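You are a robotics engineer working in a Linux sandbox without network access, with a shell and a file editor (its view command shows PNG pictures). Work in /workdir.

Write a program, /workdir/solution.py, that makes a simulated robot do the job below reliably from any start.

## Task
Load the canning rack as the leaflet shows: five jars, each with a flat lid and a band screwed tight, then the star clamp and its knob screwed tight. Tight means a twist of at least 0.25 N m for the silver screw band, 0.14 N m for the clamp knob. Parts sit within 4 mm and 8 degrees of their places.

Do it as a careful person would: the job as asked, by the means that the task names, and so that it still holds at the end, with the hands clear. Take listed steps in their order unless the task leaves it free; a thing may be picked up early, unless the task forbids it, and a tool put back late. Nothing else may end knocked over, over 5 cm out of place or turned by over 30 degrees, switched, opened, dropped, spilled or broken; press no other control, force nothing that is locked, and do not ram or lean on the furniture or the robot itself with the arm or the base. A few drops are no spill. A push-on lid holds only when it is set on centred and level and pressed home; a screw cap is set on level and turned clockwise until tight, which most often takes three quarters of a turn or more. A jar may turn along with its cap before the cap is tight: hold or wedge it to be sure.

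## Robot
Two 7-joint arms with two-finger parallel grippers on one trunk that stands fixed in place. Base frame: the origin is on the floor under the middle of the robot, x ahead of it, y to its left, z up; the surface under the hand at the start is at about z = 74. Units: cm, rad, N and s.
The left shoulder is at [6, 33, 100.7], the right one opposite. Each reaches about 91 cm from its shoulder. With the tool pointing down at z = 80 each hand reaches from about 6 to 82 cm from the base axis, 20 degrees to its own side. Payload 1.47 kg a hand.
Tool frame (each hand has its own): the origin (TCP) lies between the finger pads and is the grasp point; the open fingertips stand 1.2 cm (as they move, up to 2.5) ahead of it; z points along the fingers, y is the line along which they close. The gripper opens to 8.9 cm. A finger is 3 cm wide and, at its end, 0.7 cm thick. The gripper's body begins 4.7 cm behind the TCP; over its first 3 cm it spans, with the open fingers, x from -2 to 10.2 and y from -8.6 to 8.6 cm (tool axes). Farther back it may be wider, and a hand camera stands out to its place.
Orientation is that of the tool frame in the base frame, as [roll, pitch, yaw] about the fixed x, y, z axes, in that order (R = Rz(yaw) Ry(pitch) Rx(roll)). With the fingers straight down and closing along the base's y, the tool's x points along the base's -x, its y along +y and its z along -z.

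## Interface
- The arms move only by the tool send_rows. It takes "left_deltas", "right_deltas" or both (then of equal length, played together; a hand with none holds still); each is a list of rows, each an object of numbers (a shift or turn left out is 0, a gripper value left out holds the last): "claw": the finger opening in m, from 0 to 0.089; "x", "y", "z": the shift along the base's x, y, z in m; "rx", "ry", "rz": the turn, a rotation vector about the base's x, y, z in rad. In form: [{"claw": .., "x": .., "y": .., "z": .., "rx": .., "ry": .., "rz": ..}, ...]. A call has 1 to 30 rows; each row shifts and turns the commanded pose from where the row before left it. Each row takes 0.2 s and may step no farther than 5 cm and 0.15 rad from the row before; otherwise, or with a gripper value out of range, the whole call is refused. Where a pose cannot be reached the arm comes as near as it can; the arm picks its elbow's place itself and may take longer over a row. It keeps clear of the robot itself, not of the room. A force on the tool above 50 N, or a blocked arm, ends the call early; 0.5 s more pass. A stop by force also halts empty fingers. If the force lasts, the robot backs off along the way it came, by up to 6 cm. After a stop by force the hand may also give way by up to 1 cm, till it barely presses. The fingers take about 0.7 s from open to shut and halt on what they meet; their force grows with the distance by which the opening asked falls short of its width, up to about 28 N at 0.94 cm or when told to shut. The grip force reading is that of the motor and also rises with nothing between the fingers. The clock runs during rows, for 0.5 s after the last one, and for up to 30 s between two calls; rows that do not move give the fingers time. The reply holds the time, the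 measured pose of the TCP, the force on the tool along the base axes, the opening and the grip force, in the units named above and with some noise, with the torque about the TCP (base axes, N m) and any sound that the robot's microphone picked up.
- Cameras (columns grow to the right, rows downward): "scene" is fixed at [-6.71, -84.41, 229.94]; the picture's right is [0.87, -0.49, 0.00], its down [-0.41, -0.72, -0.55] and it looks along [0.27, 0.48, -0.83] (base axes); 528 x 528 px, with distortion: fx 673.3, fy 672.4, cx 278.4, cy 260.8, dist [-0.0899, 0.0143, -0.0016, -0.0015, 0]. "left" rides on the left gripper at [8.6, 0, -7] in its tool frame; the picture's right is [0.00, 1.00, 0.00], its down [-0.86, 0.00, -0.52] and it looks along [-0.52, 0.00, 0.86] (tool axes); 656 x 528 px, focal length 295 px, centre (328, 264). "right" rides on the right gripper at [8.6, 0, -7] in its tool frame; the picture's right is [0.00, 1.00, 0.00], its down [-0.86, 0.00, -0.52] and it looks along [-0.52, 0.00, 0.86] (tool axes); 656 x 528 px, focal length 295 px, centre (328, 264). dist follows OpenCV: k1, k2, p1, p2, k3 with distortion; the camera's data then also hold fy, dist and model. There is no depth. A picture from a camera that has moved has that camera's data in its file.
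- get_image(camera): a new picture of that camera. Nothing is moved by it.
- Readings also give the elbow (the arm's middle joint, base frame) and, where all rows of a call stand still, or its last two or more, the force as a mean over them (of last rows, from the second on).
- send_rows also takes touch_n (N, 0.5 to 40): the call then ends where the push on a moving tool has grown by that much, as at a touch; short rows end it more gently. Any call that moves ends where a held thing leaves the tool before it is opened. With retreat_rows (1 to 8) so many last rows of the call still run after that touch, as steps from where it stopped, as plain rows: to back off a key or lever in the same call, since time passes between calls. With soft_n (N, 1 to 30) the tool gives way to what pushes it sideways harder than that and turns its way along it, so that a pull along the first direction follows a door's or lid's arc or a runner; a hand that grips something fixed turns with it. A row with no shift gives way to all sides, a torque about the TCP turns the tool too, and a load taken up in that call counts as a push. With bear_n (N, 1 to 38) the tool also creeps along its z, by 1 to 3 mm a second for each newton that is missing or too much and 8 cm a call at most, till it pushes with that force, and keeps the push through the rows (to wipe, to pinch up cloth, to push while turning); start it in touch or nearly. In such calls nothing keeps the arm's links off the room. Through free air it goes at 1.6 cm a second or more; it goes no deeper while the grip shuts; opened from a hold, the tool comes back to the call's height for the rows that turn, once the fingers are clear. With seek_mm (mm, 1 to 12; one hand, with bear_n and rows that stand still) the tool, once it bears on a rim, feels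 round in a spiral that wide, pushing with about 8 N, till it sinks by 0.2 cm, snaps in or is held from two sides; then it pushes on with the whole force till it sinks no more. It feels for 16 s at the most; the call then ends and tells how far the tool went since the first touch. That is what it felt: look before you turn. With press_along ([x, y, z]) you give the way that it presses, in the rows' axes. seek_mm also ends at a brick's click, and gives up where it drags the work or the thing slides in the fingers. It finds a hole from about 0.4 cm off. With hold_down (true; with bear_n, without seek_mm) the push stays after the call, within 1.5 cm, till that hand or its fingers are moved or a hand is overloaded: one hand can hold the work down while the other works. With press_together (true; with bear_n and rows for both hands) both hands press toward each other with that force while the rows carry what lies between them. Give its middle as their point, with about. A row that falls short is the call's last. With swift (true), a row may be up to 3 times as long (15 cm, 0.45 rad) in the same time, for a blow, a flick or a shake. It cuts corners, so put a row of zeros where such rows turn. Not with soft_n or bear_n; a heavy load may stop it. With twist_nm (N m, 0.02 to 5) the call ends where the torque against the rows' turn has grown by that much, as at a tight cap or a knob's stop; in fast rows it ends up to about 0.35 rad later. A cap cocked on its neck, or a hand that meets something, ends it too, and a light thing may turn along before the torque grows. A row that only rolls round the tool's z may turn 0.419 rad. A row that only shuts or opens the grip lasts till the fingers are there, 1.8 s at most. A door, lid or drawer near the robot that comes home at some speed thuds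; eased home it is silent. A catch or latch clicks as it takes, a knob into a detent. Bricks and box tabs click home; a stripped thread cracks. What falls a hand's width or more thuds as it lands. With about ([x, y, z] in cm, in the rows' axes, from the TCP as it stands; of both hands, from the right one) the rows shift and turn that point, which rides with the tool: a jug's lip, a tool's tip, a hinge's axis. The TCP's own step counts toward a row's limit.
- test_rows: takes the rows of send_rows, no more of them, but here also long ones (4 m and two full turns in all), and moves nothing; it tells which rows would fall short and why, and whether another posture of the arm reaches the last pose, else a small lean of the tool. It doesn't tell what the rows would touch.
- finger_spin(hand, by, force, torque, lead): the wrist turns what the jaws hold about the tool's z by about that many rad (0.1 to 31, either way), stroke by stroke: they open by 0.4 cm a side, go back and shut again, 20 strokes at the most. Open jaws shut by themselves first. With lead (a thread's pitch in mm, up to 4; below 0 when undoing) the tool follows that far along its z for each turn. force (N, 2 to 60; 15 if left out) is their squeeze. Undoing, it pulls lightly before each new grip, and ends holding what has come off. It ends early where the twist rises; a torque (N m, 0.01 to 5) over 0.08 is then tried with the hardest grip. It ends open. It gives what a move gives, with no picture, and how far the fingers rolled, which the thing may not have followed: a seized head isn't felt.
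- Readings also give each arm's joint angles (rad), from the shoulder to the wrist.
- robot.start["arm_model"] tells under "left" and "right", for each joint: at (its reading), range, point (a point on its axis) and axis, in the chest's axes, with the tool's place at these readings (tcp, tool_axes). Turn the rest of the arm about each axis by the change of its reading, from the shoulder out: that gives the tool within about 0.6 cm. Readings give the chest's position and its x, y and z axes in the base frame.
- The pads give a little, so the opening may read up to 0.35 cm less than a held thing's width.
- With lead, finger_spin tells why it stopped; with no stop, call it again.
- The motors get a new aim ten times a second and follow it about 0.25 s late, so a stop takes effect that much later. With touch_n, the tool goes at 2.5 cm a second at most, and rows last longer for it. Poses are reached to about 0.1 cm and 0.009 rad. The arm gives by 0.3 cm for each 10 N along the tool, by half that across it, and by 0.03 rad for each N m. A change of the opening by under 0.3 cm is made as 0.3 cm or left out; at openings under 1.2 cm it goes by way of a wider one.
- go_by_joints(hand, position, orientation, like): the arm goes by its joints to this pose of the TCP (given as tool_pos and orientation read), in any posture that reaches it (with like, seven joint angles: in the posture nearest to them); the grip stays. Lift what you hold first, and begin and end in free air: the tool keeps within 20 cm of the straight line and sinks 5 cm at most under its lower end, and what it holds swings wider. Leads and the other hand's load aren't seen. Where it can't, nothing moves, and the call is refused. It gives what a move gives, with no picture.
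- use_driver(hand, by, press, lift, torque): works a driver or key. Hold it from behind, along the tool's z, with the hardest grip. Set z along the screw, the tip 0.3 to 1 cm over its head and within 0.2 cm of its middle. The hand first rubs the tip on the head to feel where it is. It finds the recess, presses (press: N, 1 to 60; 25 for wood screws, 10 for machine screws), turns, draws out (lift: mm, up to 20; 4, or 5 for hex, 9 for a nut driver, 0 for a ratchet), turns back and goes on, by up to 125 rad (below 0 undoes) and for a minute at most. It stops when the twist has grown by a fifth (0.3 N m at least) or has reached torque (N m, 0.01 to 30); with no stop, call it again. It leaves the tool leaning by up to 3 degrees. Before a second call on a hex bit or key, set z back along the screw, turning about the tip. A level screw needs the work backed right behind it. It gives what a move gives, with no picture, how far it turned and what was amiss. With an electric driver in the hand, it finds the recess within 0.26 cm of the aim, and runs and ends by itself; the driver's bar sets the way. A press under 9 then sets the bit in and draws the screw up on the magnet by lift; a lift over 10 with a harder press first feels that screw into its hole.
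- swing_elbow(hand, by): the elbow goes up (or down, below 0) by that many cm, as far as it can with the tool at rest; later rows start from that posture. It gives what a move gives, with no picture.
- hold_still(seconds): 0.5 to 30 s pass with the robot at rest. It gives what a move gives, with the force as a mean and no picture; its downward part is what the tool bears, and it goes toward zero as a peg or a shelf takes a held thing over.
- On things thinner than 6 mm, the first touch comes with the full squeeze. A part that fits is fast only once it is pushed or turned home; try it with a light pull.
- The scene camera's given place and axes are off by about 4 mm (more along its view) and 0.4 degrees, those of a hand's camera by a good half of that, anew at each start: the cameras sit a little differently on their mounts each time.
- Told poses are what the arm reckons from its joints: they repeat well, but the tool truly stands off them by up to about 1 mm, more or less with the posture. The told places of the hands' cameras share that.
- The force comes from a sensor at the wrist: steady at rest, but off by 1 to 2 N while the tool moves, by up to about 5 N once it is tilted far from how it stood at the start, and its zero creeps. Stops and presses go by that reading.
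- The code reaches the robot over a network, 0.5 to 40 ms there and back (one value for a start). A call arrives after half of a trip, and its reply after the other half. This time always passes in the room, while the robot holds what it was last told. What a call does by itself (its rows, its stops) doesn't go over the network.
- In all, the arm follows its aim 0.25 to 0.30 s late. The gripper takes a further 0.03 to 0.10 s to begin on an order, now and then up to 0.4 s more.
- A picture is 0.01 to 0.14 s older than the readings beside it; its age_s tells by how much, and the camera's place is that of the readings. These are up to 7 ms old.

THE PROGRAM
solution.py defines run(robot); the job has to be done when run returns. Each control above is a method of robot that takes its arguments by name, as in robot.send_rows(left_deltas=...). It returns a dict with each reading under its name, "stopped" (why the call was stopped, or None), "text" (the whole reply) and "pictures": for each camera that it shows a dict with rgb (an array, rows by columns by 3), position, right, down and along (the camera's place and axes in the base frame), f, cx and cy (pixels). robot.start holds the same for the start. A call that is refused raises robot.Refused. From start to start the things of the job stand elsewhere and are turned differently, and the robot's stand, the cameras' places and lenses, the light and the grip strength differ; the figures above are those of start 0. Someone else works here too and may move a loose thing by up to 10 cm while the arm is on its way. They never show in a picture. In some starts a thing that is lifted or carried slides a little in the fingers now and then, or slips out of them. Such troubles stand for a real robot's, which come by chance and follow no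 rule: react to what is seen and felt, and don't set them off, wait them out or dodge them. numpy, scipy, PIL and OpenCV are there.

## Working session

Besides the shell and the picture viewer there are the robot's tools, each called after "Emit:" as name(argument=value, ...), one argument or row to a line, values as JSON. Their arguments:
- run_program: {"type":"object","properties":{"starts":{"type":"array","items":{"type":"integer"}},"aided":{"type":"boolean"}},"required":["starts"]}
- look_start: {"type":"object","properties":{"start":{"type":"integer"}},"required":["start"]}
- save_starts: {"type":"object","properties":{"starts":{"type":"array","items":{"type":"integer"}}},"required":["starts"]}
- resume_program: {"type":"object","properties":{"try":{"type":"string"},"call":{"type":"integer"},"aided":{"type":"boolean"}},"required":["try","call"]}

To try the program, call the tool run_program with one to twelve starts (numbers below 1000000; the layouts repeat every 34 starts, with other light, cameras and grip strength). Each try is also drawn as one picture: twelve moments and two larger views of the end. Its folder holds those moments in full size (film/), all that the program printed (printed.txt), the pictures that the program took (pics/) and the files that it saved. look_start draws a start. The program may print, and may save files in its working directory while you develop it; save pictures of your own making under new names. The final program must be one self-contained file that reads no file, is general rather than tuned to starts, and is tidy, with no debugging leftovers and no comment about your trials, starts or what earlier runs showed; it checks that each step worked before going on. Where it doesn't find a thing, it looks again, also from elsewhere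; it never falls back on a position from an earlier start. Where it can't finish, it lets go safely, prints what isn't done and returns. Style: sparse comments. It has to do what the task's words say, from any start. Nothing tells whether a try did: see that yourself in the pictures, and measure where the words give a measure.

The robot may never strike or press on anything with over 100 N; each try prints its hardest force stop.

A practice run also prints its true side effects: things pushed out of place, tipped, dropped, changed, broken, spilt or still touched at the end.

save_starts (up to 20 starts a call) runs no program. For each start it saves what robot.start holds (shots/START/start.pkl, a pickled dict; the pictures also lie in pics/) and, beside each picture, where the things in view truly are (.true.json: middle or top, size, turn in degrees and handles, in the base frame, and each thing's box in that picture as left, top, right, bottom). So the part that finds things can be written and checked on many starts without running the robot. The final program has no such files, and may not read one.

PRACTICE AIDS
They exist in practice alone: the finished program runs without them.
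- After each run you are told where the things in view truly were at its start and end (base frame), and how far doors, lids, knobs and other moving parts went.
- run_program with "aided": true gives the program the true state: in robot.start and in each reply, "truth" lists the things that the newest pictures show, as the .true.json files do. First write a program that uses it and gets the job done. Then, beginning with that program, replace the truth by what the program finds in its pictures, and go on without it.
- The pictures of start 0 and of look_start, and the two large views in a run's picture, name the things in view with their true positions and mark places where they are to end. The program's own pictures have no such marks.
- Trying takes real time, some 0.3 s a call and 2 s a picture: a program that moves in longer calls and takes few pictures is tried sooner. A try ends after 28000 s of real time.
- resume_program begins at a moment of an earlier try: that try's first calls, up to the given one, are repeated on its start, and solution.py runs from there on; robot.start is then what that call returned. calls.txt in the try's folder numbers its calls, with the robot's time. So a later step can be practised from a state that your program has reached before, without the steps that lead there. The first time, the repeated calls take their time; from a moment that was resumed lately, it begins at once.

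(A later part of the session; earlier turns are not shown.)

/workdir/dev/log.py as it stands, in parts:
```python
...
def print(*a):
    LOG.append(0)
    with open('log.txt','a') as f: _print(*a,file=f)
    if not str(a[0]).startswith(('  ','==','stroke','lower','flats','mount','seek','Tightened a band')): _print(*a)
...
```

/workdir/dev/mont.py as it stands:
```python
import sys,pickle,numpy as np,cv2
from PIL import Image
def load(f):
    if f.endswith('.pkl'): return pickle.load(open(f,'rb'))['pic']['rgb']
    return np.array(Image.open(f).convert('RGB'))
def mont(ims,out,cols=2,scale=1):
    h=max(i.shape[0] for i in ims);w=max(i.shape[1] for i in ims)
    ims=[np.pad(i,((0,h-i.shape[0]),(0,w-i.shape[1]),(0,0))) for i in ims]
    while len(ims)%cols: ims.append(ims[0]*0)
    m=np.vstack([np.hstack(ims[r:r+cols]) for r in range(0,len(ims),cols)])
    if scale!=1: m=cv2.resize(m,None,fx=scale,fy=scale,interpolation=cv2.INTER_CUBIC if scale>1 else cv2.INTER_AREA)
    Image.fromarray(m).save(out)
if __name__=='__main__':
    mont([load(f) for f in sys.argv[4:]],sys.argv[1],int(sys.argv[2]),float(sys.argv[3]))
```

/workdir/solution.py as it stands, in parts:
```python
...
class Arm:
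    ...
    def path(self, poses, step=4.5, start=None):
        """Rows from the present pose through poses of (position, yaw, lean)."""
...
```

View /workdir/dev/v.png

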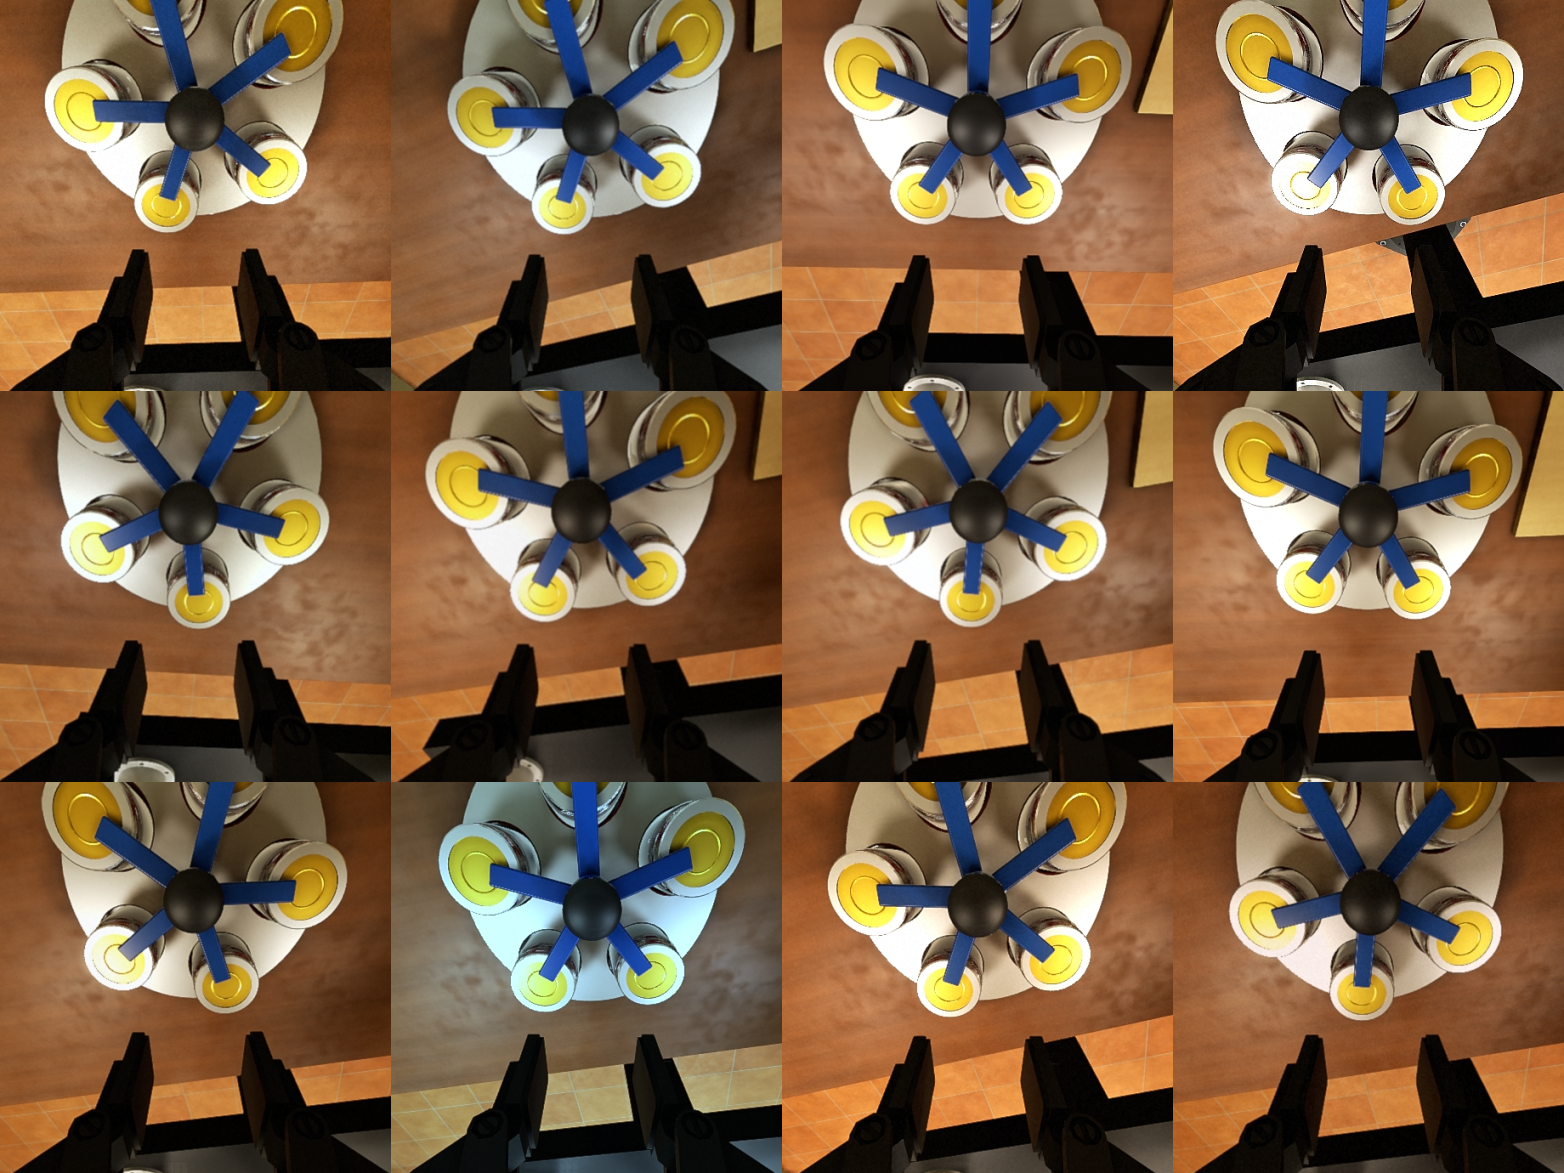

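View /workdir/runs/039_start506/film.png

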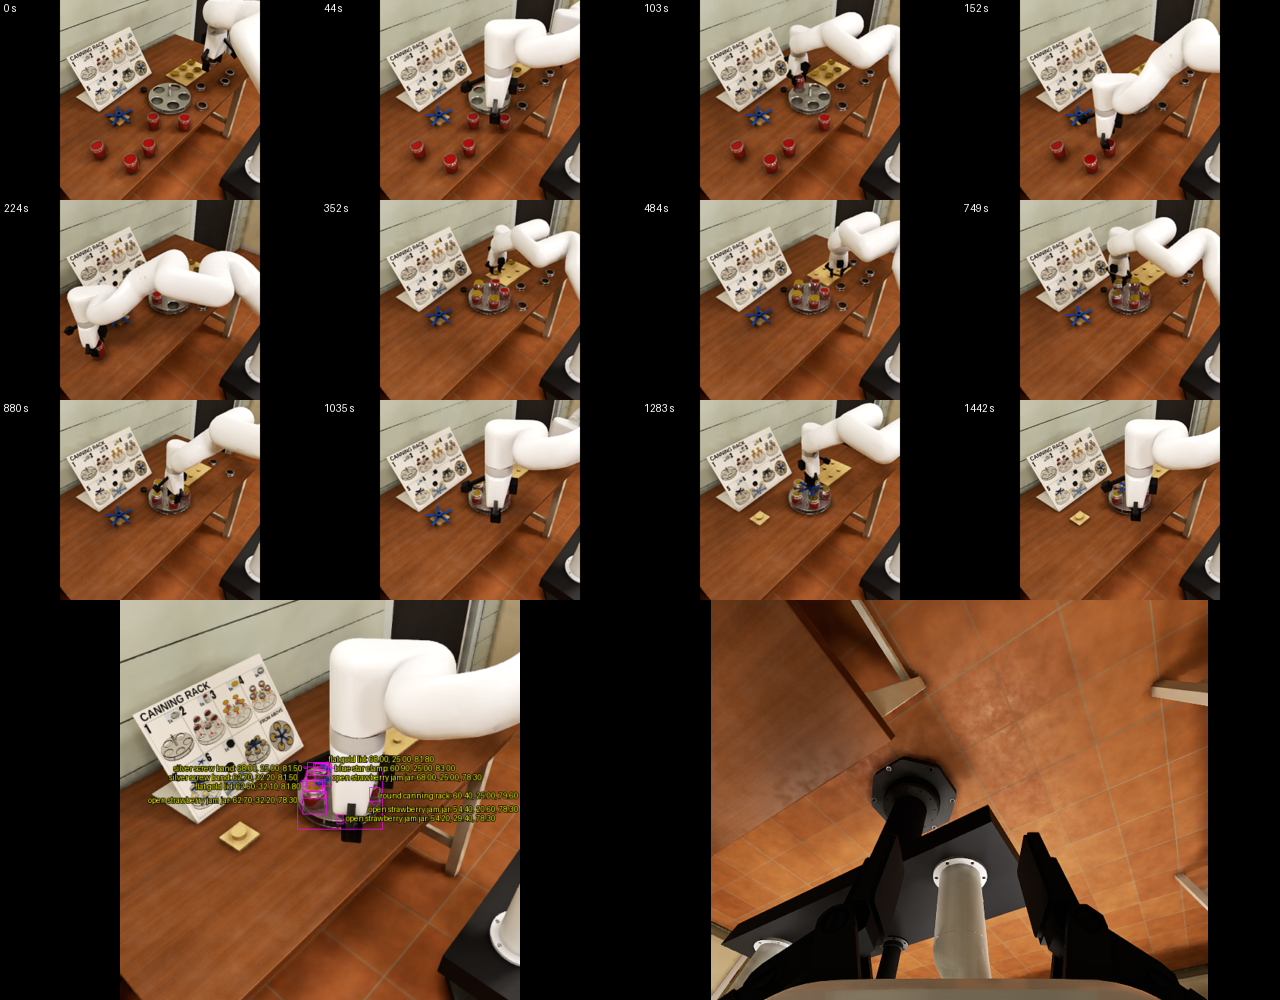

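```bash
cd /workdir && cat > dev/t.py <<'E'
import sys,glob,cv2; sys.path.insert(0,'dev')
from mont import mont
ims=[]
for r in sorted(glob.glob('runs/039_start*')):
    fs=sorted(glob.glob(r+'/pics/*.png'),key=lambda p:int(p.split('/')[-1].split('_')[0]))
    im=cv2.imread(fs[-4])[...,::-1].copy()[:400,108:548].copy(); cv2.putText(im,r[-3:],(5,35),0,1.1,(0,255,0),3); ims.append(im)
mont(ims,'dev/v.png',4,0.9)
E
python dev/t.py; cmp solution.py runs/039_start500/solution.py && echo same; for s in 506 515 521; do n=$(grep -n "left the tool" runs/039_start$s/calls.txt | head -1 | cut -d: -f1); echo "-- $s $n"; [ -n "$n" ] && sed -n "$((n-3)),$((n))p" runs/039_start$s/calls.txt | cut -c1-220; done; tail -3 runs/039_start515/calls.txt | cut -c1-200
python - <<'E'
import numpy as np
# rack x,y,yaw ; star yaw ; jars
D={500:((64.2,19.6,-75),-75,[(57.0,22.3),(64.4,27.2),(68.4,13.3),(71.4,21.6),(59.5,13.7)]),
503:((58.3,2.9,-93),-94,[(60.3,-4.4),(52.0,-1.3),(52.4,7.6),(65.8,2.5),(60.9,9.9)]),
506:((60.4,25.0,-90),-91,[(54.2,29.4),(68.0,25.0),(54.4,20.6),(62.8,17.9),(62.7,32.2)]),
509:((55.5,5.3,172),-112,[(54.5,-2.3),(51.8,11.9),(48.1,3.8),(62.2,2.2),(60.6,10.8)]),
512:((57.9,27.0,171),-117,[(50.4,25.7),(63.1,32.4),(54.3,33.6),(64.7,23.7),(56.9,19.5)]),
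515:((52.1,9.5,-91),-23,[(59.7,9.5),(54.5,16.7),(45.9,5.1),(54.4,2.4),(46.0,14.0)]),
518:((67.9,7.6,-1),-144,[(63.3,1.4),(74.9,9.8),(60.7,9.9),(72.3,1.4),(67.9,15.1)]),
521:((62.7,19.2,-168),-24,[(64.3,11.9),(65.7,26.1),(57.1,24.2),(70.2,18.5),(56.1,15.4)]),
524:((61.1,11.0,99),-44,[(66.3,16.5),(57.5,17.7),(53.6,9.7),(67.9,7.7),(60.0,3.5)]),
527:((63.1,9.9,-97),-96,[(64.7,2.6),(56.6,6.1),(57.5,15.0),(70.7,9.2),(66.1,16.8)]),
530:((60.3,10.0,-90),-90,[(62.8,2.9),(54.1,14.3),(62.5,17.2),(67.9,10.1),(54.3,5.4)]),
533:((63.8,13.3,-72),-71,[(59.4,7.1),(68.3,7.2),(56.5,15.6),(70.9,15.8),(63.6,20.8)])}
for s,((x,y,a),b,J) in D.items():
    H=np.array([[x+7.5*np.cos(t),y+7.5*np.sin(t)] for t in np.radians(a+90+72*np.arange(5))])
    print(s,'jar off max %.2f'%max(np.linalg.norm(H-j,axis=1).min() for j in J),'star turn',(b-a+36)%72-36)
E
```

```text
same
-- 506 
-- 515 
-- 521 
684 1328.6 s get_image
685 1331.8 s send_rows
686 1333.0 s go_by_joints
500 jar off max 0.22 star turn 0
503 jar off max 0.12 star turn -1
506 jar off max 0.13 star turn -1
509 jar off max 0.20 star turn 4
512 jar off max 0.21 star turn 0
515 jar off max 0.17 star turn -4
518 jar off max 0.23 star turn 1
521 jar off max 0.12 star turn 0
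524 jar off max 0.22 star turn 1
527 jar off max 0.26 star turn 1
530 jar off max 0.20 star turn 0
533 jar off max 0.20 star turn 1
```

View /workdir/dev/v.png

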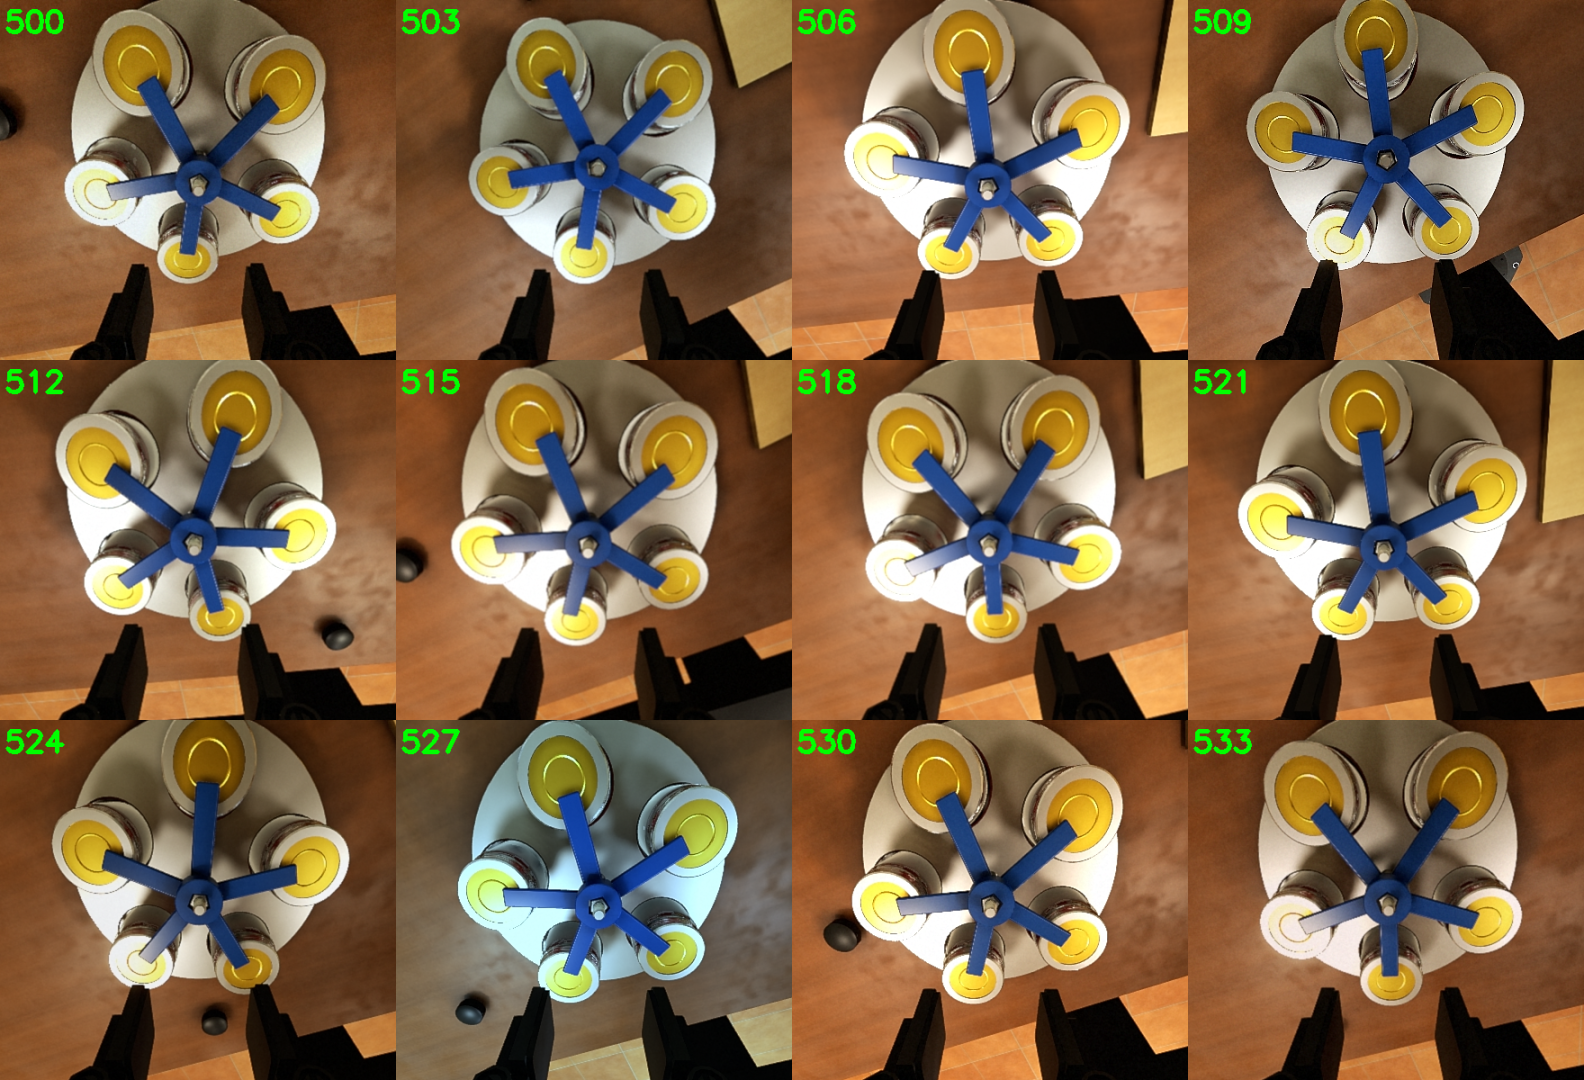

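Emit:
run_program(
  starts=[615,619,621,625,630,633,637,638,640,641,643,644],
)

```text
start 615: the program ran to its end; ended at 1407 s after 716 calls; force stops 0; side effects: none; picture: runs/040_start615/film.png
truly, at the start (base frame, cm): round canning rack middle [65.5, 10.0, 79.6], turned -90.0 degrees; open strawberry jam jar middle [48.3, 9.3, 77.6], turned -148.0 degrees; flat gold lid middle [72.9, -9.9, 76.0], turned -89.0 degrees; open strawberry jam jar middle [52.2, 38.5, 77.6], turned 148.0 degrees; flat gold lid middle [73.0, -18.1, 76.0], turned -89.0 degrees; open strawberry jam jar middle [53.2, 54.9, 77.6], turned -162.0 degrees; flat gold lid middle [73.1, -26.3, 76.0], turned -89.0 degrees; open strawberry jam jar middle [50.9, 27.1, 77.6], turned -112.0 degrees; flat gold lid middle [65.1, -14.1, 76.0], turned -89.0 degrees; open strawberry jam jar middle [60.9, 42.3, 77.6], turned -90.0 degrees; flat gold lid middle [65.2, -22.3, 76.0], turned -89.0 degrees; blue star clamp middle [76.5, 43.6, 77.0], turned -31.0 degrees; silver screw band middle [48.1, -7.8, 74.7], turned -8.0 degrees; silver screw band middle [54.9, -31.1, 74.7], turned 86.0 degrees; silver screw band middle [54.8, -16.9, 74.7], turned -98.0 degrees; silver screw band middle [83.1, 1.3, 74.7], turned -31.0 degrees
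truly, at the end (base frame, cm): round canning rack middle [65.5, 10.0, 79.6], turned -90.0 degrees; open strawberry jam jar middle [73.0, 10.1, 78.3], turned -152.0 degrees; flat gold lid middle [67.7, 17.1, 81.8], turned 126.0 degrees; open strawberry jam jar middle [59.4, 5.5, 78.3], turned 104.0 degrees; flat gold lid middle [67.9, 2.8, 81.8], turned -71.0 degrees; open strawberry jam jar middle [59.3, 14.3, 78.3], turned 171.0 degrees; flat gold lid middle [59.3, 5.4, 81.8], turned -73.0 degrees; open strawberry jam jar middle [67.9, 2.8, 78.3], turned -142.0 degrees; flat gold lid middle [73.0, 10.1, 81.8], turned -91.0 degrees; open strawberry jam jar middle [67.7, 17.1, 78.3], turned -159.0 degrees; flat gold lid middle [59.3, 14.4, 81.8], turned -98.0 degrees; blue star clamp middle [65.9, 10.0, 83.0], turned -90.0 degrees; silver screw band middle [73.0, 10.1, 81.5], turned -8.0 degrees; silver screw band middle [67.9, 2.8, 81.5], turned 113.0 degrees; silver screw band middle [67.7, 17.1, 81.5], turned -123.0 degrees; silver screw band middle [59.4, 5.5, 81.5], turned -84.0 degrees
Tightened a band to 0.40 N m
Tightened a band to 0.32 N m
Tightened a band to 0.32 N m
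Tightened a band to 0.38 N m
Tightened a band to 0.35 N m
Tightened a knob to 0.21 N m
The rack is loaded.

start 619: the program ran to its end; ended at 1228 s after 642 calls; force stops 0; side effects: none; picture: runs/040_start619/film.png
truly, at the start (base frame, cm): round canning rack middle [61.6, 9.1, 79.6], turned -175.0 degrees; open strawberry jam jar middle [44.3, 22.9, 77.6], turned -68.0 degrees; flat gold lid middle [73.7, -11.2, 76.0], turned -89.0 degrees; open strawberry jam jar middle [49.0, 43.3, 77.6], turned -117.0 degrees; flat gold lid middle [73.9, -19.4, 76.0], turned -89.0 degrees; open strawberry jam jar middle [43.5, 54.7, 77.6], turned -132.0 degrees; flat gold lid middle [74.0, -27.6, 76.0], turned -89.0 degrees; open strawberry jam jar middle [55.7, 29.0, 77.6], turned -176.0 degrees; flat gold lid middle [66.0, -15.5, 76.0], turned -89.0 degrees; open strawberry jam jar middle [58.1, 59.2, 77.6], turned -60.0 degrees; flat gold lid middle [66.1, -23.7, 76.0], turned -89.0 degrees; blue star clamp middle [72.3, 41.0, 77.0], turned -58.0 degrees; silver screw band middle [44.4, -5.0, 74.7], turned -175.0 degrees; silver screw band middle [50.1, -13.5, 74.7], turned 91.0 degrees; silver screw band middle [51.6, -22.9, 74.7], turned 15.0 degrees; silver screw band middle [43.4, 3.8, 74.7], turned -155.0 degrees
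truly, at the end (base frame, cm): round canning rack middle [61.5, 9.2, 79.6], turned -176.0 degrees; open strawberry jam jar middle [62.1, 1.7, 78.3], turned -104.0 degrees; flat gold lid middle [65.3, 15.8, 81.8], turned -76.0 degrees; open strawberry jam jar middle [65.3, 15.7, 78.3], turned 153.0 degrees; flat gold lid middle [56.5, 15.0, 81.8], turned -67.0 degrees; open strawberry jam jar middle [54.6, 6.2, 78.3], turned 149.0 degrees; flat gold lid middle [54.6, 6.2, 81.8], turned -64.0 degrees; open strawberry jam jar middle [68.8, 7.6, 78.3], turned 141.0 degrees; flat gold lid middle [68.8, 7.5, 81.8], turned -92.0 degrees; open strawberry jam jar middle [56.5, 14.9, 78.3], turned -83.0 degrees; flat gold lid middle [62.1, 1.7, 81.8], turned -88.0 degrees; blue star clamp middle [61.9, 9.0, 83.0], turned -108.0 degrees; silver screw band middle [68.8, 7.6, 81.5], turned 175.0 degrees; silver screw band middle [56.5, 14.9, 81.5], turned 100.0 degrees; silver screw band middle [62.1, 1.7, 81.5], turned 23.0 degrees; silver screw band middle [65.3, 15.7, 81.5], turned -126.0 degrees
Tightened a band to 0.38 N m
Tightened a band to 0.36 N m
Tightened a band to 0.36 N m
Tightened a band to 0.33 N m
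Tightened a band to 0.46 N m
Tightened a knob to 0.21 N m
The rack is loaded.

start 621: the program ran to its end; ended at 1368 s after 690 calls; force stops 0; side effects: none; picture: runs/040_start621/film.png
truly, at the start (base frame, cm): round canning rack middle [64.2, 17.6, 79.6], turned -85.0 degrees; open strawberry jam jar middle [49.0, 37.0, 77.6], turned 142.0 degrees; flat gold lid middle [77.1, -4.4, 76.0], turned -80.0 degrees; open strawberry jam jar middle [52.3, 46.7, 77.6], turned -93.0 degrees; flat gold lid middle [78.5, -12.5, 76.0], turned -80.0 degrees; open strawberry jam jar middle [59.0, 66.9, 77.6], turned 66.0 degrees; flat gold lid middle [79.9, -20.6, 76.0], turned -80.0 degrees; open strawberry jam jar middle [58.5, 34.9, 77.6], turned -179.0 degrees; flat gold lid middle [70.1, -9.8, 76.0], turned -80.0 degrees; open strawberry jam jar middle [53.9, 55.7, 77.6], turned -70.0 degrees; flat gold lid middle [71.5, -17.9, 76.0], turned -80.0 degrees; blue star clamp middle [73.1, 54.6, 77.0], turned -24.0 degrees; silver screw band middle [51.3, 0.6, 74.7], turned -15.0 degrees; silver screw band middle [59.5, -20.9, 74.7], turned 166.0 degrees; silver screw band middle [49.5, -10.0, 74.7], turned -48.0 degrees; silver screw band middle [48.5, -27.6, 74.7], turned -33.0 degrees
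truly, at the end (base frame, cm): round canning rack middle [64.1, 17.6, 79.6], turned -85.0 degrees; open strawberry jam jar middle [67.1, 10.6, 78.3], turned 97.0 degrees; flat gold lid middle [71.6, 18.4, 81.8], turned -10.0 degrees; open strawberry jam jar middle [65.7, 24.8, 78.3], turned -177.0 degrees; flat gold lid middle [57.6, 21.4, 81.8], turned -81.0 degrees; open strawberry jam jar middle [57.6, 21.4, 78.3], turned 42.0 degrees; flat gold lid middle [58.5, 12.6, 81.8], turned -58.0 degrees; open strawberry jam jar middle [71.6, 18.3, 78.3], turned 155.0 degrees; flat gold lid middle [65.8, 24.8, 81.8], turned -83.0 degrees; open strawberry jam jar middle [58.5, 12.5, 78.3], turned -125.0 degrees; flat gold lid middle [67.1, 10.6, 81.8], turned -76.0 degrees; blue star clamp middle [64.5, 17.6, 83.0], turned -85.0 degrees; silver screw band middle [65.7, 24.8, 81.5], turned 20.0 degrees; silver screw band middle [58.5, 12.5, 81.5], turned 179.0 degrees; silver screw band middle [57.6, 21.4, 81.5], turned -38.0 degrees; silver screw band middle [67.1, 10.6, 81.5], turned -30.0 degrees
Tightened a band to 0.36 N m
Tightened a band to 0.46 N m
Tightened a band to 0.42 N m
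Tightened a band to 0.42 N m
Tightened a band to 0.36 N m
Tightened a knob to 0.20 N m
The rack is loaded.

start 625: the program ran to its end; ended at 1404 s after 711 calls; force stops 0; side effects: none; picture: runs/040_start625/film.png
truly, at the start (base frame, cm): round canning rack middle [60.9, 19.8, 79.6], turned 82.0 degrees; open strawberry jam jar middle [40.4, 28.5, 77.6], turned -97.0 degrees; flat gold lid middle [66.5, -4.7, 76.0], turned -80.0 degrees; open strawberry jam jar middle [39.4, 48.7, 77.6], turned -100.0 degrees; flat gold lid middle [67.9, -12.8, 76.0], turned -80.0 degrees; open strawberry jam jar middle [46.4, 39.2, 77.6], turned -82.0 degrees; flat gold lid middle [69.3, -20.9, 76.0], turned -80.0 degrees; open strawberry jam jar middle [40.1, 64.2, 77.6], turned -97.0 degrees; flat gold lid middle [59.5, -10.1, 76.0], turned -80.0 degrees; open strawberry jam jar middle [50.7, 53.0, 77.6], turned -92.0 degrees; flat gold lid middle [60.9, -18.2, 76.0], turned -80.0 degrees; blue star clamp middle [68.7, 51.3, 77.0], turned -44.0 degrees; silver screw band middle [43.2, 15.1, 74.7], turned 77.0 degrees; silver screw band middle [40.0, -10.1, 74.7], turned -158.0 degrees; silver screw band middle [40.5, -20.4, 74.7], turned 85.0 degrees; silver screw band middle [44.4, -0.8, 74.7], turned -64.0 degrees
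truly, at the end (base frame, cm): round canning rack middle [60.8, 19.8, 79.6], turned 82.0 degrees; open strawberry jam jar middle [66.3, 14.7, 78.3], turned -120.0 degrees; flat gold lid middle [59.4, 27.1, 81.8], turned -73.0 degrees; open strawberry jam jar middle [57.6, 12.9, 78.3], turned -137.0 degrees; flat gold lid middle [53.3, 20.8, 81.8], turned -58.0 degrees; open strawberry jam jar middle [67.4, 23.4, 78.3], turned -118.0 degrees; flat gold lid middle [57.6, 12.9, 81.8], turned -63.0 degrees; open strawberry jam jar middle [53.3, 20.7, 78.3], turned 154.0 degrees; flat gold lid middle [67.4, 23.4, 81.8], turned -72.0 degrees; open strawberry jam jar middle [59.3, 27.1, 78.3], turned -147.0 degrees; flat gold lid middle [66.3, 14.7, 81.8], turned -72.0 degrees; blue star clamp middle [61.2, 20.0, 83.0], turned -62.0 degrees; silver screw band middle [67.4, 23.4, 81.5], turned 134.0 degrees; silver screw band middle [53.3, 20.7, 81.5], turned -128.0 degrees; silver screw band middle [57.6, 12.9, 81.5], turned 124.0 degrees; silver screw band middle [59.3, 27.1, 81.5], turned -68.0 degrees
Trouble: the jar did not get through to its place
Trouble: the jar did not get through to its place
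Trouble: the jar is no longer under the hand
Trouble: the jar has been moved
Tightened a band to 0.35 N m
Tightened a band to 0.33 N m
Tightened a band to 0.33 N m
Tightened a band to 0.34 N m
Tightened a band to 0.37 N m
Tightened a knob to 0.23 N m
The rack is loaded.

start 630: the program ran to its end; ended at 1251 s after 636 calls; force stops 0; side effects: none; picture: runs/040_start630/film.png
truly, at the start (base frame, cm): round canning rack middle [55.5, 15.0, 79.6], turned -90.0 degrees; open strawberry jam jar middle [48.5, 31.6, 77.6], turned -145.0 degrees; flat gold lid middle [69.4, -5.4, 76.0], turned -89.0 degrees; open strawberry jam jar middle [43.0, 49.3, 77.6], turned -101.0 degrees; flat gold lid middle [69.5, -13.6, 76.0], turned -89.0 degrees; open strawberry jam jar middle [58.2, 63.4, 77.6], turned -127.0 degrees; flat gold lid middle [69.6, -21.8, 76.0], turned -89.0 degrees; open strawberry jam jar middle [38.5, 14.2, 77.6], turned -135.0 degrees; flat gold lid middle [61.6, -9.7, 76.0], turned -89.0 degrees; open strawberry jam jar middle [50.9, 47.3, 77.6], turned -90.0 degrees; flat gold lid middle [61.8, -17.8, 76.0], turned -89.0 degrees; blue star clamp middle [67.3, 36.0, 77.0], turned -83.0 degrees; silver screw band middle [72.8, 4.2, 74.7], turned 108.0 degrees; silver screw band middle [48.3, -12.2, 74.7], turned 23.0 degrees; silver screw band middle [43.9, -21.6, 74.7], turned 69.0 degrees; silver screw band middle [50.5, -1.4, 74.7], turned -102.0 degrees
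truly, at the end (base frame, cm): round canning rack middle [55.4, 15.0, 79.6], turned -90.0 degrees; open strawberry jam jar middle [62.9, 15.2, 78.3], turned -172.0 degrees; flat gold lid middle [63.0, 15.2, 81.8], turned -89.0 degrees; open strawberry jam jar middle [49.3, 10.5, 78.3], turned -168.0 degrees; flat gold lid middle [49.2, 19.5, 81.8], turned -55.0 degrees; open strawberry jam jar middle [49.2, 19.4, 78.3], turned -141.0 degrees; flat gold lid middle [49.3, 10.5, 81.8], turned -68.0 degrees; open strawberry jam jar middle [57.8, 7.8, 78.3], turned -145.0 degrees; flat gold lid middle [57.7, 22.3, 81.8], turned -73.0 degrees; open strawberry jam jar middle [57.6, 22.2, 78.3], turned -164.0 degrees; flat gold lid middle [57.8, 7.9, 81.8], turned -67.0 degrees; blue star clamp middle [55.9, 15.1, 83.0], turned -90.0 degrees; silver screw band middle [49.3, 10.5, 81.5], turned 59.0 degrees; silver screw band middle [62.9, 15.2, 81.5], turned 35.0 degrees; silver screw band middle [49.2, 19.4, 81.5], turned 95.0 degrees; silver screw band middle [57.6, 22.2, 81.5], turned -48.0 degrees
Tightened a band to 0.36 N m
Tightened a band to 0.34 N m
Tightened a band to 0.36 N m
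Tightened a band to 0.34 N m
Tightened a band to 0.38 N m
Tightened a knob to 0.22 N m
The rack is loaded.

start 633: the program ran to its end; ended at 1392 s after 695 calls; force stops 0; side effects: none; picture: runs/040_start633/film.png
truly, at the start (base frame, cm): round canning rack middle [56.1, 17.0, 79.6], turned 25.0 degrees; open strawberry jam jar middle [32.9, 32.9, 77.6], turned 62.0 degrees; flat gold lid middle [62.3, -5.3, 76.0], turned -90.0 degrees; open strawberry jam jar middle [34.3, 44.3, 77.6], turned -85.0 degrees; flat gold lid middle [62.3, -13.5, 76.0], turned -90.0 degrees; open strawberry jam jar middle [38.2, 53.0, 77.6], turned -94.0 degrees; flat gold lid middle [62.3, -21.7, 76.0], turned -90.0 degrees; open strawberry jam jar middle [44.9, 39.1, 77.6], turned -16.0 degrees; flat gold lid middle [54.5, -9.4, 76.0], turned -90.0 degrees; open strawberry jam jar middle [45.9, 47.3, 77.6], turned -90.0 degrees; flat gold lid middle [54.5, -17.6, 76.0], turned -90.0 degrees; blue star clamp middle [63.9, 43.9, 77.0], turned -40.0 degrees; silver screw band middle [34.5, -23.9, 74.7], turned 174.0 degrees; silver screw band middle [58.3, -33.4, 74.7], turned 107.0 degrees; silver screw band middle [36.5, 21.2, 74.7], turned -3.0 degrees; silver screw band middle [72.2, -13.6, 74.7], turned 82.0 degrees
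truly, at the end (base frame, cm): round canning rack middle [55.8, 17.1, 79.6], turned 25.0 degrees; open strawberry jam jar middle [48.4, 16.0, 78.3], turned 107.0 degrees; flat gold lid middle [61.3, 22.3, 81.8], turned -83.0 degrees; open strawberry jam jar middle [54.5, 9.6, 78.3], turned -103.0 degrees; flat gold lid middle [48.3, 16.0, 81.8], turned -63.0 degrees; open strawberry jam jar middle [52.5, 23.8, 78.3], turned -134.0 degrees; flat gold lid middle [54.6, 9.6, 81.8], turned -69.0 degrees; open strawberry jam jar middle [62.6, 13.5, 78.3], turned -90.0 degrees; flat gold lid middle [52.6, 23.8, 81.8], turned -65.0 degrees; open strawberry jam jar middle [61.2, 22.3, 78.3], turned -131.0 degrees; flat gold lid middle [62.5, 13.5, 81.8], turned -76.0 degrees; blue star clamp middle [56.2, 17.4, 83.0], turned -47.0 degrees; silver screw band middle [62.6, 13.5, 81.5], turned -168.0 degrees; silver screw band middle [54.5, 9.6, 81.5], turned 131.0 degrees; silver screw band middle [61.2, 22.3, 81.5], turned 30.0 degrees; silver screw band middle [48.4, 16.0, 81.5], turned 101.0 degrees
Tightened a band to 0.36 N m
Tightened a band to 0.37 N m
Trouble: the left arm did not arrive (stopped in row 4 (left hand): the held thing left the tool; the commanded pose is now the measured one)
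Tightened a band to 0.41 N m
Tightened a band to 0.35 N m
Tightened a band to 0.41 N m
Tightened a knob to 0.22 N m
The rack is loaded.

start 637: the program ran to its end; ended at 1278 s after 660 calls; force stops 0; side effects: none; picture: runs/040_start637/film.png
truly, at the start (base frame, cm): round canning rack middle [52.5, 9.7, 79.6], turned -96.0 degrees; open strawberry jam jar middle [33.8, 16.7, 77.6], turned -157.0 degrees; flat gold lid middle [66.6, -8.6, 76.0], turned -90.0 degrees; open strawberry jam jar middle [36.1, 30.9, 77.6], turned 107.0 degrees; flat gold lid middle [66.6, -16.8, 76.0], turned -90.0 degrees; open strawberry jam jar middle [36.3, 51.3, 77.6], turned -51.0 degrees; flat gold lid middle [66.6, -25.0, 76.0], turned -90.0 degrees; open strawberry jam jar middle [44.8, 33.4, 77.6], turned -105.0 degrees; flat gold lid middle [58.8, -12.7, 76.0], turned -90.0 degrees; open strawberry jam jar middle [45.0, 43.7, 77.6], turned 92.0 degrees; flat gold lid middle [58.8, -20.9, 76.0], turned -90.0 degrees; blue star clamp middle [72.0, 34.3, 77.0], turned -81.0 degrees; silver screw band middle [35.1, -3.5, 74.7], turned 152.0 degrees; silver screw band middle [38.3, -38.7, 74.7], turned 31.0 degrees; silver screw band middle [35.9, -16.9, 74.7], turned -72.0 degrees; silver screw band middle [47.7, -8.5, 74.7], turned 154.0 degrees
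truly, at the end (base frame, cm): round canning rack middle [52.5, 9.7, 79.6], turned -96.0 degrees; open strawberry jam jar middle [59.9, 8.9, 78.3], turned -166.0 degrees; flat gold lid middle [59.9, 8.9, 81.8], turned -66.0 degrees; open strawberry jam jar middle [55.4, 16.7, 78.3], turned 48.0 degrees; flat gold lid middle [46.8, 14.7, 81.8], turned -60.0 degrees; open strawberry jam jar middle [46.8, 14.7, 78.3], turned -64.0 degrees; flat gold lid middle [46.0, 5.8, 81.8], turned -61.0 degrees; open strawberry jam jar middle [54.1, 2.4, 78.3], turned -146.0 degrees; flat gold lid middle [55.4, 16.6, 81.8], turned -76.0 degrees; open strawberry jam jar middle [46.0, 5.8, 78.3], turned 37.0 degrees; flat gold lid middle [54.1, 2.4, 81.8], turned -65.0 degrees; blue star clamp middle [52.9, 9.6, 83.0], turned -95.0 degrees; silver screw band middle [59.9, 8.9, 81.5], turned 159.0 degrees; silver screw band middle [46.0, 5.8, 81.5], turned 61.0 degrees; silver screw band middle [46.8, 14.7, 81.5], turned -48.0 degrees; silver screw band middle [55.4, 16.7, 81.5], turned 131.0 degrees
Trouble: the jar is no longer under the hand
Trouble: the jar has been moved
Tightened a band to 0.38 N m
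Tightened a band to 0.34 N m
Tightened a band to 0.40 N m
Tightened a band to 0.41 N m
Tightened a band to 0.36 N m
Tightened a knob to 0.22 N m
The rack is loaded.

start 638: the program ran to its end; ended at 1247 s after 634 calls; force stops 0; side effects: none; picture: runs/040_start638/film.png
truly, at the start (base frame, cm): round canning rack middle [59.4, 26.0, 79.6], turned 91.0 degrees; open strawberry jam jar middle [41.4, 33.4, 77.6], turned -18.0 degrees; flat gold lid middle [74.9, -1.4, 76.0], turned -94.0 degrees; open strawberry jam jar middle [45.7, 45.0, 77.6], turned -63.0 degrees; flat gold lid middle [74.4, -9.6, 76.0], turned -94.0 degrees; open strawberry jam jar middle [49.6, 68.0, 77.6], turned 99.0 degrees; flat gold lid middle [73.9, -17.8, 76.0], turned -94.0 degrees; open strawberry jam jar middle [55.6, 44.8, 77.6], turned -90.0 degrees; flat gold lid middle [66.9, -5.1, 76.0], turned -94.0 degrees; open strawberry jam jar middle [52.6, 59.0, 77.6], turned 23.0 degrees; flat gold lid middle [66.4, -13.2, 76.0], turned -94.0 degrees; blue star clamp middle [76.2, 46.8, 77.0], turned -79.0 degrees; silver screw band middle [41.9, 8.0, 74.7], turned 139.0 degrees; silver screw band middle [45.4, -9.9, 74.7], turned -76.0 degrees; silver screw band middle [56.1, -20.0, 74.7], turned -117.0 degrees; silver screw band middle [52.8, 6.6, 74.7], turned -152.0 degrees
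truly, at the end (base frame, cm): round canning rack middle [59.4, 26.0, 79.6], turned 91.0 degrees; open strawberry jam jar middle [65.3, 30.6, 78.3], turned -31.0 degrees; flat gold lid middle [65.6, 21.7, 81.8], turned -82.0 degrees; open strawberry jam jar middle [57.1, 18.8, 78.3], turned -80.0 degrees; flat gold lid middle [51.7, 25.9, 81.8], turned -77.0 degrees; open strawberry jam jar middle [51.7, 25.9, 78.3], turned -4.0 degrees; flat gold lid middle [57.1, 18.8, 81.8], turned -68.0 degrees; open strawberry jam jar middle [65.6, 21.7, 78.3], turned -121.0 degrees; flat gold lid middle [65.3, 30.6, 81.8], turned -77.0 degrees; open strawberry jam jar middle [56.8, 33.1, 78.3], turned -45.0 degrees; flat gold lid middle [56.8, 33.1, 81.8], turned -67.0 degrees; blue star clamp middle [59.7, 25.7, 83.0], turned -126.0 degrees; silver screw band middle [56.8, 33.1, 81.5], turned 145.0 degrees; silver screw band middle [65.6, 21.7, 81.5], turned -46.0 degrees; silver screw band middle [57.1, 18.8, 81.5], turned -97.0 degrees; silver screw band middle [65.3, 30.6, 81.5], turned -143.0 degrees
Tightened a band to 0.46 N m
Tightened a band to 0.38 N m
Tightened a band to 0.33 N m
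Tightened a band to 0.33 N m
Tightened a band to 0.34 N m
Tightened a knob to 0.20 N m
The rack is loaded.

start 640: the program ran to its end; ended at 1243 s after 644 calls; force stops 0; side effects: none; picture: runs/040_start640/film.png
truly, at the start (base frame, cm): round canning rack middle [66.7, 20.2, 79.6], turned -72.0 degrees; open strawberry jam jar middle [44.5, 36.7, 77.6], turned -177.0 degrees; flat gold lid middle [72.3, -0.3, 76.0], turned -90.0 degrees; open strawberry jam jar middle [54.9, 42.7, 77.6], turned 97.0 degrees; flat gold lid middle [72.3, -8.5, 76.0], turned -90.0 degrees; open strawberry jam jar middle [54.7, 67.7, 77.6], turned 122.0 degrees; flat gold lid middle [72.3, -16.7, 76.0], turned -90.0 degrees; open strawberry jam jar middle [43.3, 21.8, 77.6], turned -64.0 degrees; flat gold lid middle [64.5, -4.4, 76.0], turned -90.0 degrees; open strawberry jam jar middle [51.5, 56.9, 77.6], turned -79.0 degrees; flat gold lid middle [64.5, -12.6, 76.0], turned -90.0 degrees; blue star clamp middle [69.2, 52.1, 77.0], turned -58.0 degrees; silver screw band middle [47.1, 3.6, 74.7], turned 176.0 degrees; silver screw band middle [55.0, -4.6, 74.7], turned -85.0 degrees; silver screw band middle [48.9, -22.7, 74.7], turned 0.0 degrees; silver screw band middle [44.5, -14.9, 74.7], turned -102.0 degrees
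truly, at the end (base frame, cm): round canning rack middle [57.8, 20.1, 79.6], turned -72.0 degrees; open strawberry jam jar middle [62.4, 14.1, 78.3], turned 138.0 degrees; flat gold lid middle [53.5, 13.9, 81.8], turned -89.0 degrees; open strawberry jam jar middle [57.7, 27.6, 78.3], turned 44.0 degrees; flat gold lid middle [62.4, 14.0, 81.8], turned -97.0 degrees; open strawberry jam jar middle [50.6, 22.3, 78.3], turned 123.0 degrees; flat gold lid middle [50.6, 22.3, 81.8], turned -60.0 degrees; open strawberry jam jar middle [65.0, 22.5, 78.3], turned -76.0 degrees; flat gold lid middle [65.0, 22.5, 81.8], turned -89.0 degrees; open strawberry jam jar middle [53.5, 13.9, 78.3], turned -122.0 degrees; flat gold lid middle [57.6, 27.6, 81.8], turned -87.0 degrees; blue star clamp middle [58.3, 20.2, 83.0], turned -71.0 degrees; silver screw band middle [65.0, 22.5, 81.5], turned 175.0 degrees; silver screw band middle [57.7, 27.6, 81.5], turned -96.0 degrees; silver screw band middle [50.6, 22.3, 81.5], turned 25.0 degrees; silver screw band middle [62.4, 14.1, 81.5], turned -95.0 degrees
Tightened a band to 0.36 N m
Tightened a band to 0.35 N m
Tightened a band to 0.37 N m
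Tightened a band to 0.33 N m
Tightened a band to 0.33 N m
Tightened a knob to 0.21 N m
The rack is loaded.

start 641: the program ran to its end; ended at 1257 s after 639 calls; force stops 0; side effects: none; picture: runs/040_start641/film.png
truly, at the start (base frame, cm): round canning rack middle [56.5, 16.1, 79.6], turned -90.0 degrees; open strawberry jam jar middle [39.1, 25.2, 77.6], turned 155.0 degrees; flat gold lid middle [70.5, -4.8, 76.0], turned -98.0 degrees; open strawberry jam jar middle [41.3, 41.7, 77.6], turned 150.0 degrees; flat gold lid middle [69.4, -13.0, 76.0], turned -98.0 degrees; open strawberry jam jar middle [50.6, 60.7, 77.6], turned 116.0 degrees; flat gold lid middle [68.3, -21.1, 76.0], turned -98.0 degrees; open strawberry jam jar middle [50.6, 35.9, 77.6], turned -96.0 degrees; flat gold lid middle [62.2, -7.9, 76.0], turned -98.0 degrees; open strawberry jam jar middle [50.2, 46.8, 77.6], turned -86.0 degrees; flat gold lid middle [61.1, -16.0, 76.0], turned -98.0 degrees; blue star clamp middle [67.1, 48.3, 77.0], turned -62.0 degrees; silver screw band middle [43.2, -0.8, 74.7], turned -34.0 degrees; silver screw band middle [37.7, -14.7, 74.7], turned 77.0 degrees; silver screw band middle [50.6, -30.5, 74.7], turned 122.0 degrees; silver screw band middle [72.5, 18.1, 74.7], turned 8.0 degrees
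truly, at the end (base frame, cm): round canning rack middle [56.5, 16.1, 79.6], turned -90.0 degrees; open strawberry jam jar middle [58.9, 9.0, 78.3], turned 130.0 degrees; flat gold lid middle [50.3, 11.6, 81.8], turned -108.0 degrees; open strawberry jam jar middle [50.4, 11.6, 78.3], turned 102.0 degrees; flat gold lid middle [50.3, 20.4, 81.8], turned -108.0 degrees; open strawberry jam jar middle [50.3, 20.5, 78.3], turned 94.0 degrees; flat gold lid middle [58.8, 9.0, 81.8], turned -72.0 degrees; open strawberry jam jar middle [64.1, 16.1, 78.3], turned -122.0 degrees; flat gold lid middle [58.8, 23.2, 81.8], turned -54.0 degrees; open strawberry jam jar middle [58.7, 23.3, 78.3], turned -159.0 degrees; flat gold lid middle [64.1, 16.1, 81.8], turned -77.0 degrees; blue star clamp middle [56.9, 16.1, 83.0], turned -89.0 degrees; silver screw band middle [64.1, 16.1, 81.5], turned -23.0 degrees; silver screw band middle [50.3, 20.5, 81.5], turned 102.0 degrees; silver screw band middle [50.4, 11.6, 81.5], turned 142.0 degrees; silver screw band middle [58.7, 23.3, 81.5], turned -49.0 degrees
Tightened a band to 0.33 N m
Tightened a band to 0.40 N m
Tightened a band to 0.36 N m
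Tightened a band to 0.37 N m
Tightened a band to 0.34 N m
Tightened a knob to 0.21 N m
The rack is loaded.

start 643: the program ran to its end; ended at 1284 s after 648 calls; force stops 0; side effects: none; picture: runs/040_start643/film.png
truly, at the start (base frame, cm): round canning rack middle [63.0, 4.0, 79.6], turned -75.0 degrees; open strawberry jam jar middle [50.1, 24.4, 77.6], turned 89.0 degrees; flat gold lid middle [69.9, -15.7, 76.0], turned -92.0 degrees; open strawberry jam jar middle [40.5, 33.0, 77.6], turned -80.0 degrees; flat gold lid middle [69.6, -23.9, 76.0], turned -92.0 degrees; open strawberry jam jar middle [41.5, 48.7, 77.6], turned -27.0 degrees; flat gold lid middle [69.3, -32.1, 76.0], turned -92.0 degrees; open strawberry jam jar middle [42.9, 3.2, 77.6], turned 61.0 degrees; flat gold lid middle [62.0, -19.6, 76.0], turned -92.0 degrees; open strawberry jam jar middle [61.0, 51.1, 77.6], turned -96.0 degrees; flat gold lid middle [61.7, -27.8, 76.0], turned -92.0 degrees; blue star clamp middle [68.6, 30.0, 77.0], turned -73.0 degrees; silver screw band middle [41.6, -28.7, 74.7], turned 174.0 degrees; silver screw band middle [42.8, -7.1, 74.7], turned -75.0 degrees; silver screw band middle [45.3, -18.3, 74.7], turned -175.0 degrees; silver screw band middle [41.5, -36.3, 74.7], turned 9.0 degrees
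truly, at the end (base frame, cm): round canning rack middle [62.8, 4.1, 79.6], turned -75.0 degrees; open strawberry jam jar middle [70.1, 6.1, 78.3], turned 70.0 degrees; flat gold lid middle [70.1, 6.1, 81.8], turned -74.0 degrees; open strawberry jam jar middle [58.0, -1.7, 78.3], turned -98.0 degrees; flat gold lid middle [66.9, -2.2, 81.8], turned -89.0 degrees; open strawberry jam jar middle [55.7, 6.7, 78.3], turned -137.0 degrees; flat gold lid middle [58.0, -1.7, 81.8], turned -71.0 degrees; open strawberry jam jar middle [66.9, -2.2, 78.3], turned 0.0 degrees; flat gold lid middle [63.1, 11.6, 81.8], turned -83.0 degrees; open strawberry jam jar middle [63.1, 11.7, 78.3], turned -164.0 degrees; flat gold lid middle [55.8, 6.7, 81.8], turned -73.0 degrees; blue star clamp middle [63.3, 4.2, 83.0], turned -76.0 degrees; silver screw band middle [55.7, 6.7, 81.5], turned 141.0 degrees; silver screw band middle [70.1, 6.1, 81.5], turned -64.0 degrees; silver screw band middle [63.1, 11.7, 81.5], turned 176.0 degrees; silver screw band middle [58.0, -1.7, 81.5], turned 25.0 degrees
Tightened a band to 0.32 N m
Tightened a band to 0.32 N m
Tightened a band to 0.33 N m
Tightened a band to 0.38 N m
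Tightened a band to 0.35 N m
Tightened a knob to 0.23 N m
The rack is loaded.

start 644: the program ran to its end; ended at 1305 s after 677 calls; force stops 0; side effects: none; picture: runs/040_start644/film.png
truly, at the start (base frame, cm): round canning rack middle [52.7, 10.3, 79.6], turned -92.0 degrees; open strawberry jam jar middle [72.1, 16.9, 77.6], turned 141.0 degrees; flat gold lid middle [76.4, -10.2, 76.0], turned -97.0 degrees; open strawberry jam jar middle [57.8, 61.8, 77.6], turned -166.0 degrees; flat gold lid middle [75.5, -18.3, 76.0], turned -97.0 degrees; open strawberry jam jar middle [45.4, 34.7, 77.6], turned -118.0 degrees; flat gold lid middle [74.5, -26.5, 76.0], turned -97.0 degrees; open strawberry jam jar middle [54.7, 33.3, 77.6], turned -83.0 degrees; flat gold lid middle [68.2, -13.4, 76.0], turned -97.0 degrees; open strawberry jam jar middle [52.7, 43.4, 77.6], turned -85.0 degrees; flat gold lid middle [67.2, -21.5, 76.0], turned -97.0 degrees; blue star clamp middle [70.2, 44.3, 77.0], turned -39.0 degrees; silver screw band middle [76.7, 3.8, 74.7], turned 123.0 degrees; silver screw band middle [47.6, -34.3, 74.7], turned 67.0 degrees; silver screw band middle [46.0, -14.0, 74.7], turned -90.0 degrees; silver screw band middle [57.1, -32.6, 74.7], turned -18.0 degrees
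truly, at the end (base frame, cm): round canning rack middle [52.5, 10.4, 79.6], turned -93.0 degrees; open strawberry jam jar middle [60.1, 10.1, 78.3], turned 118.0 degrees; flat gold lid middle [46.2, 6.1, 81.8], turned -84.0 degrees; open strawberry jam jar middle [46.5, 14.9, 78.3], turned 160.0 degrees; flat gold lid middle [54.6, 3.2, 81.8], turned -56.0 degrees; open strawberry jam jar middle [55.0, 17.5, 78.3], turned -173.0 degrees; flat gold lid middle [46.5, 14.9, 81.8], turned -78.0 degrees; open strawberry jam jar middle [54.5, 3.2, 78.3], turned -120.0 degrees; flat gold lid middle [55.0, 17.4, 81.8], turned -78.0 degrees; open strawberry jam jar middle [46.2, 6.1, 78.3], turned -137.0 degrees; flat gold lid middle [60.1, 10.1, 81.8], turned -82.0 degrees; blue star clamp middle [53.0, 10.4, 83.0], turned -92.0 degrees; silver screw band middle [46.2, 6.1, 81.5], turned 100.0 degrees; silver screw band middle [60.1, 10.1, 81.5], turned 86.0 degrees; silver screw band middle [55.0, 17.5, 81.5], turned -107.0 degrees; silver screw band middle [46.5, 14.9, 81.5], turned -21.0 degrees
Tightened a band to 0.32 N m
Trouble: the band is no longer under the hand
Trouble: the band has been moved
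Tightened a band to 0.34 N m
Tightened a band to 0.33 N m
Tightened a band to 0.40 N m
Tightened a band to 0.34 N m
Tightened a knob to 0.21 N m
The rack is loaded.
```

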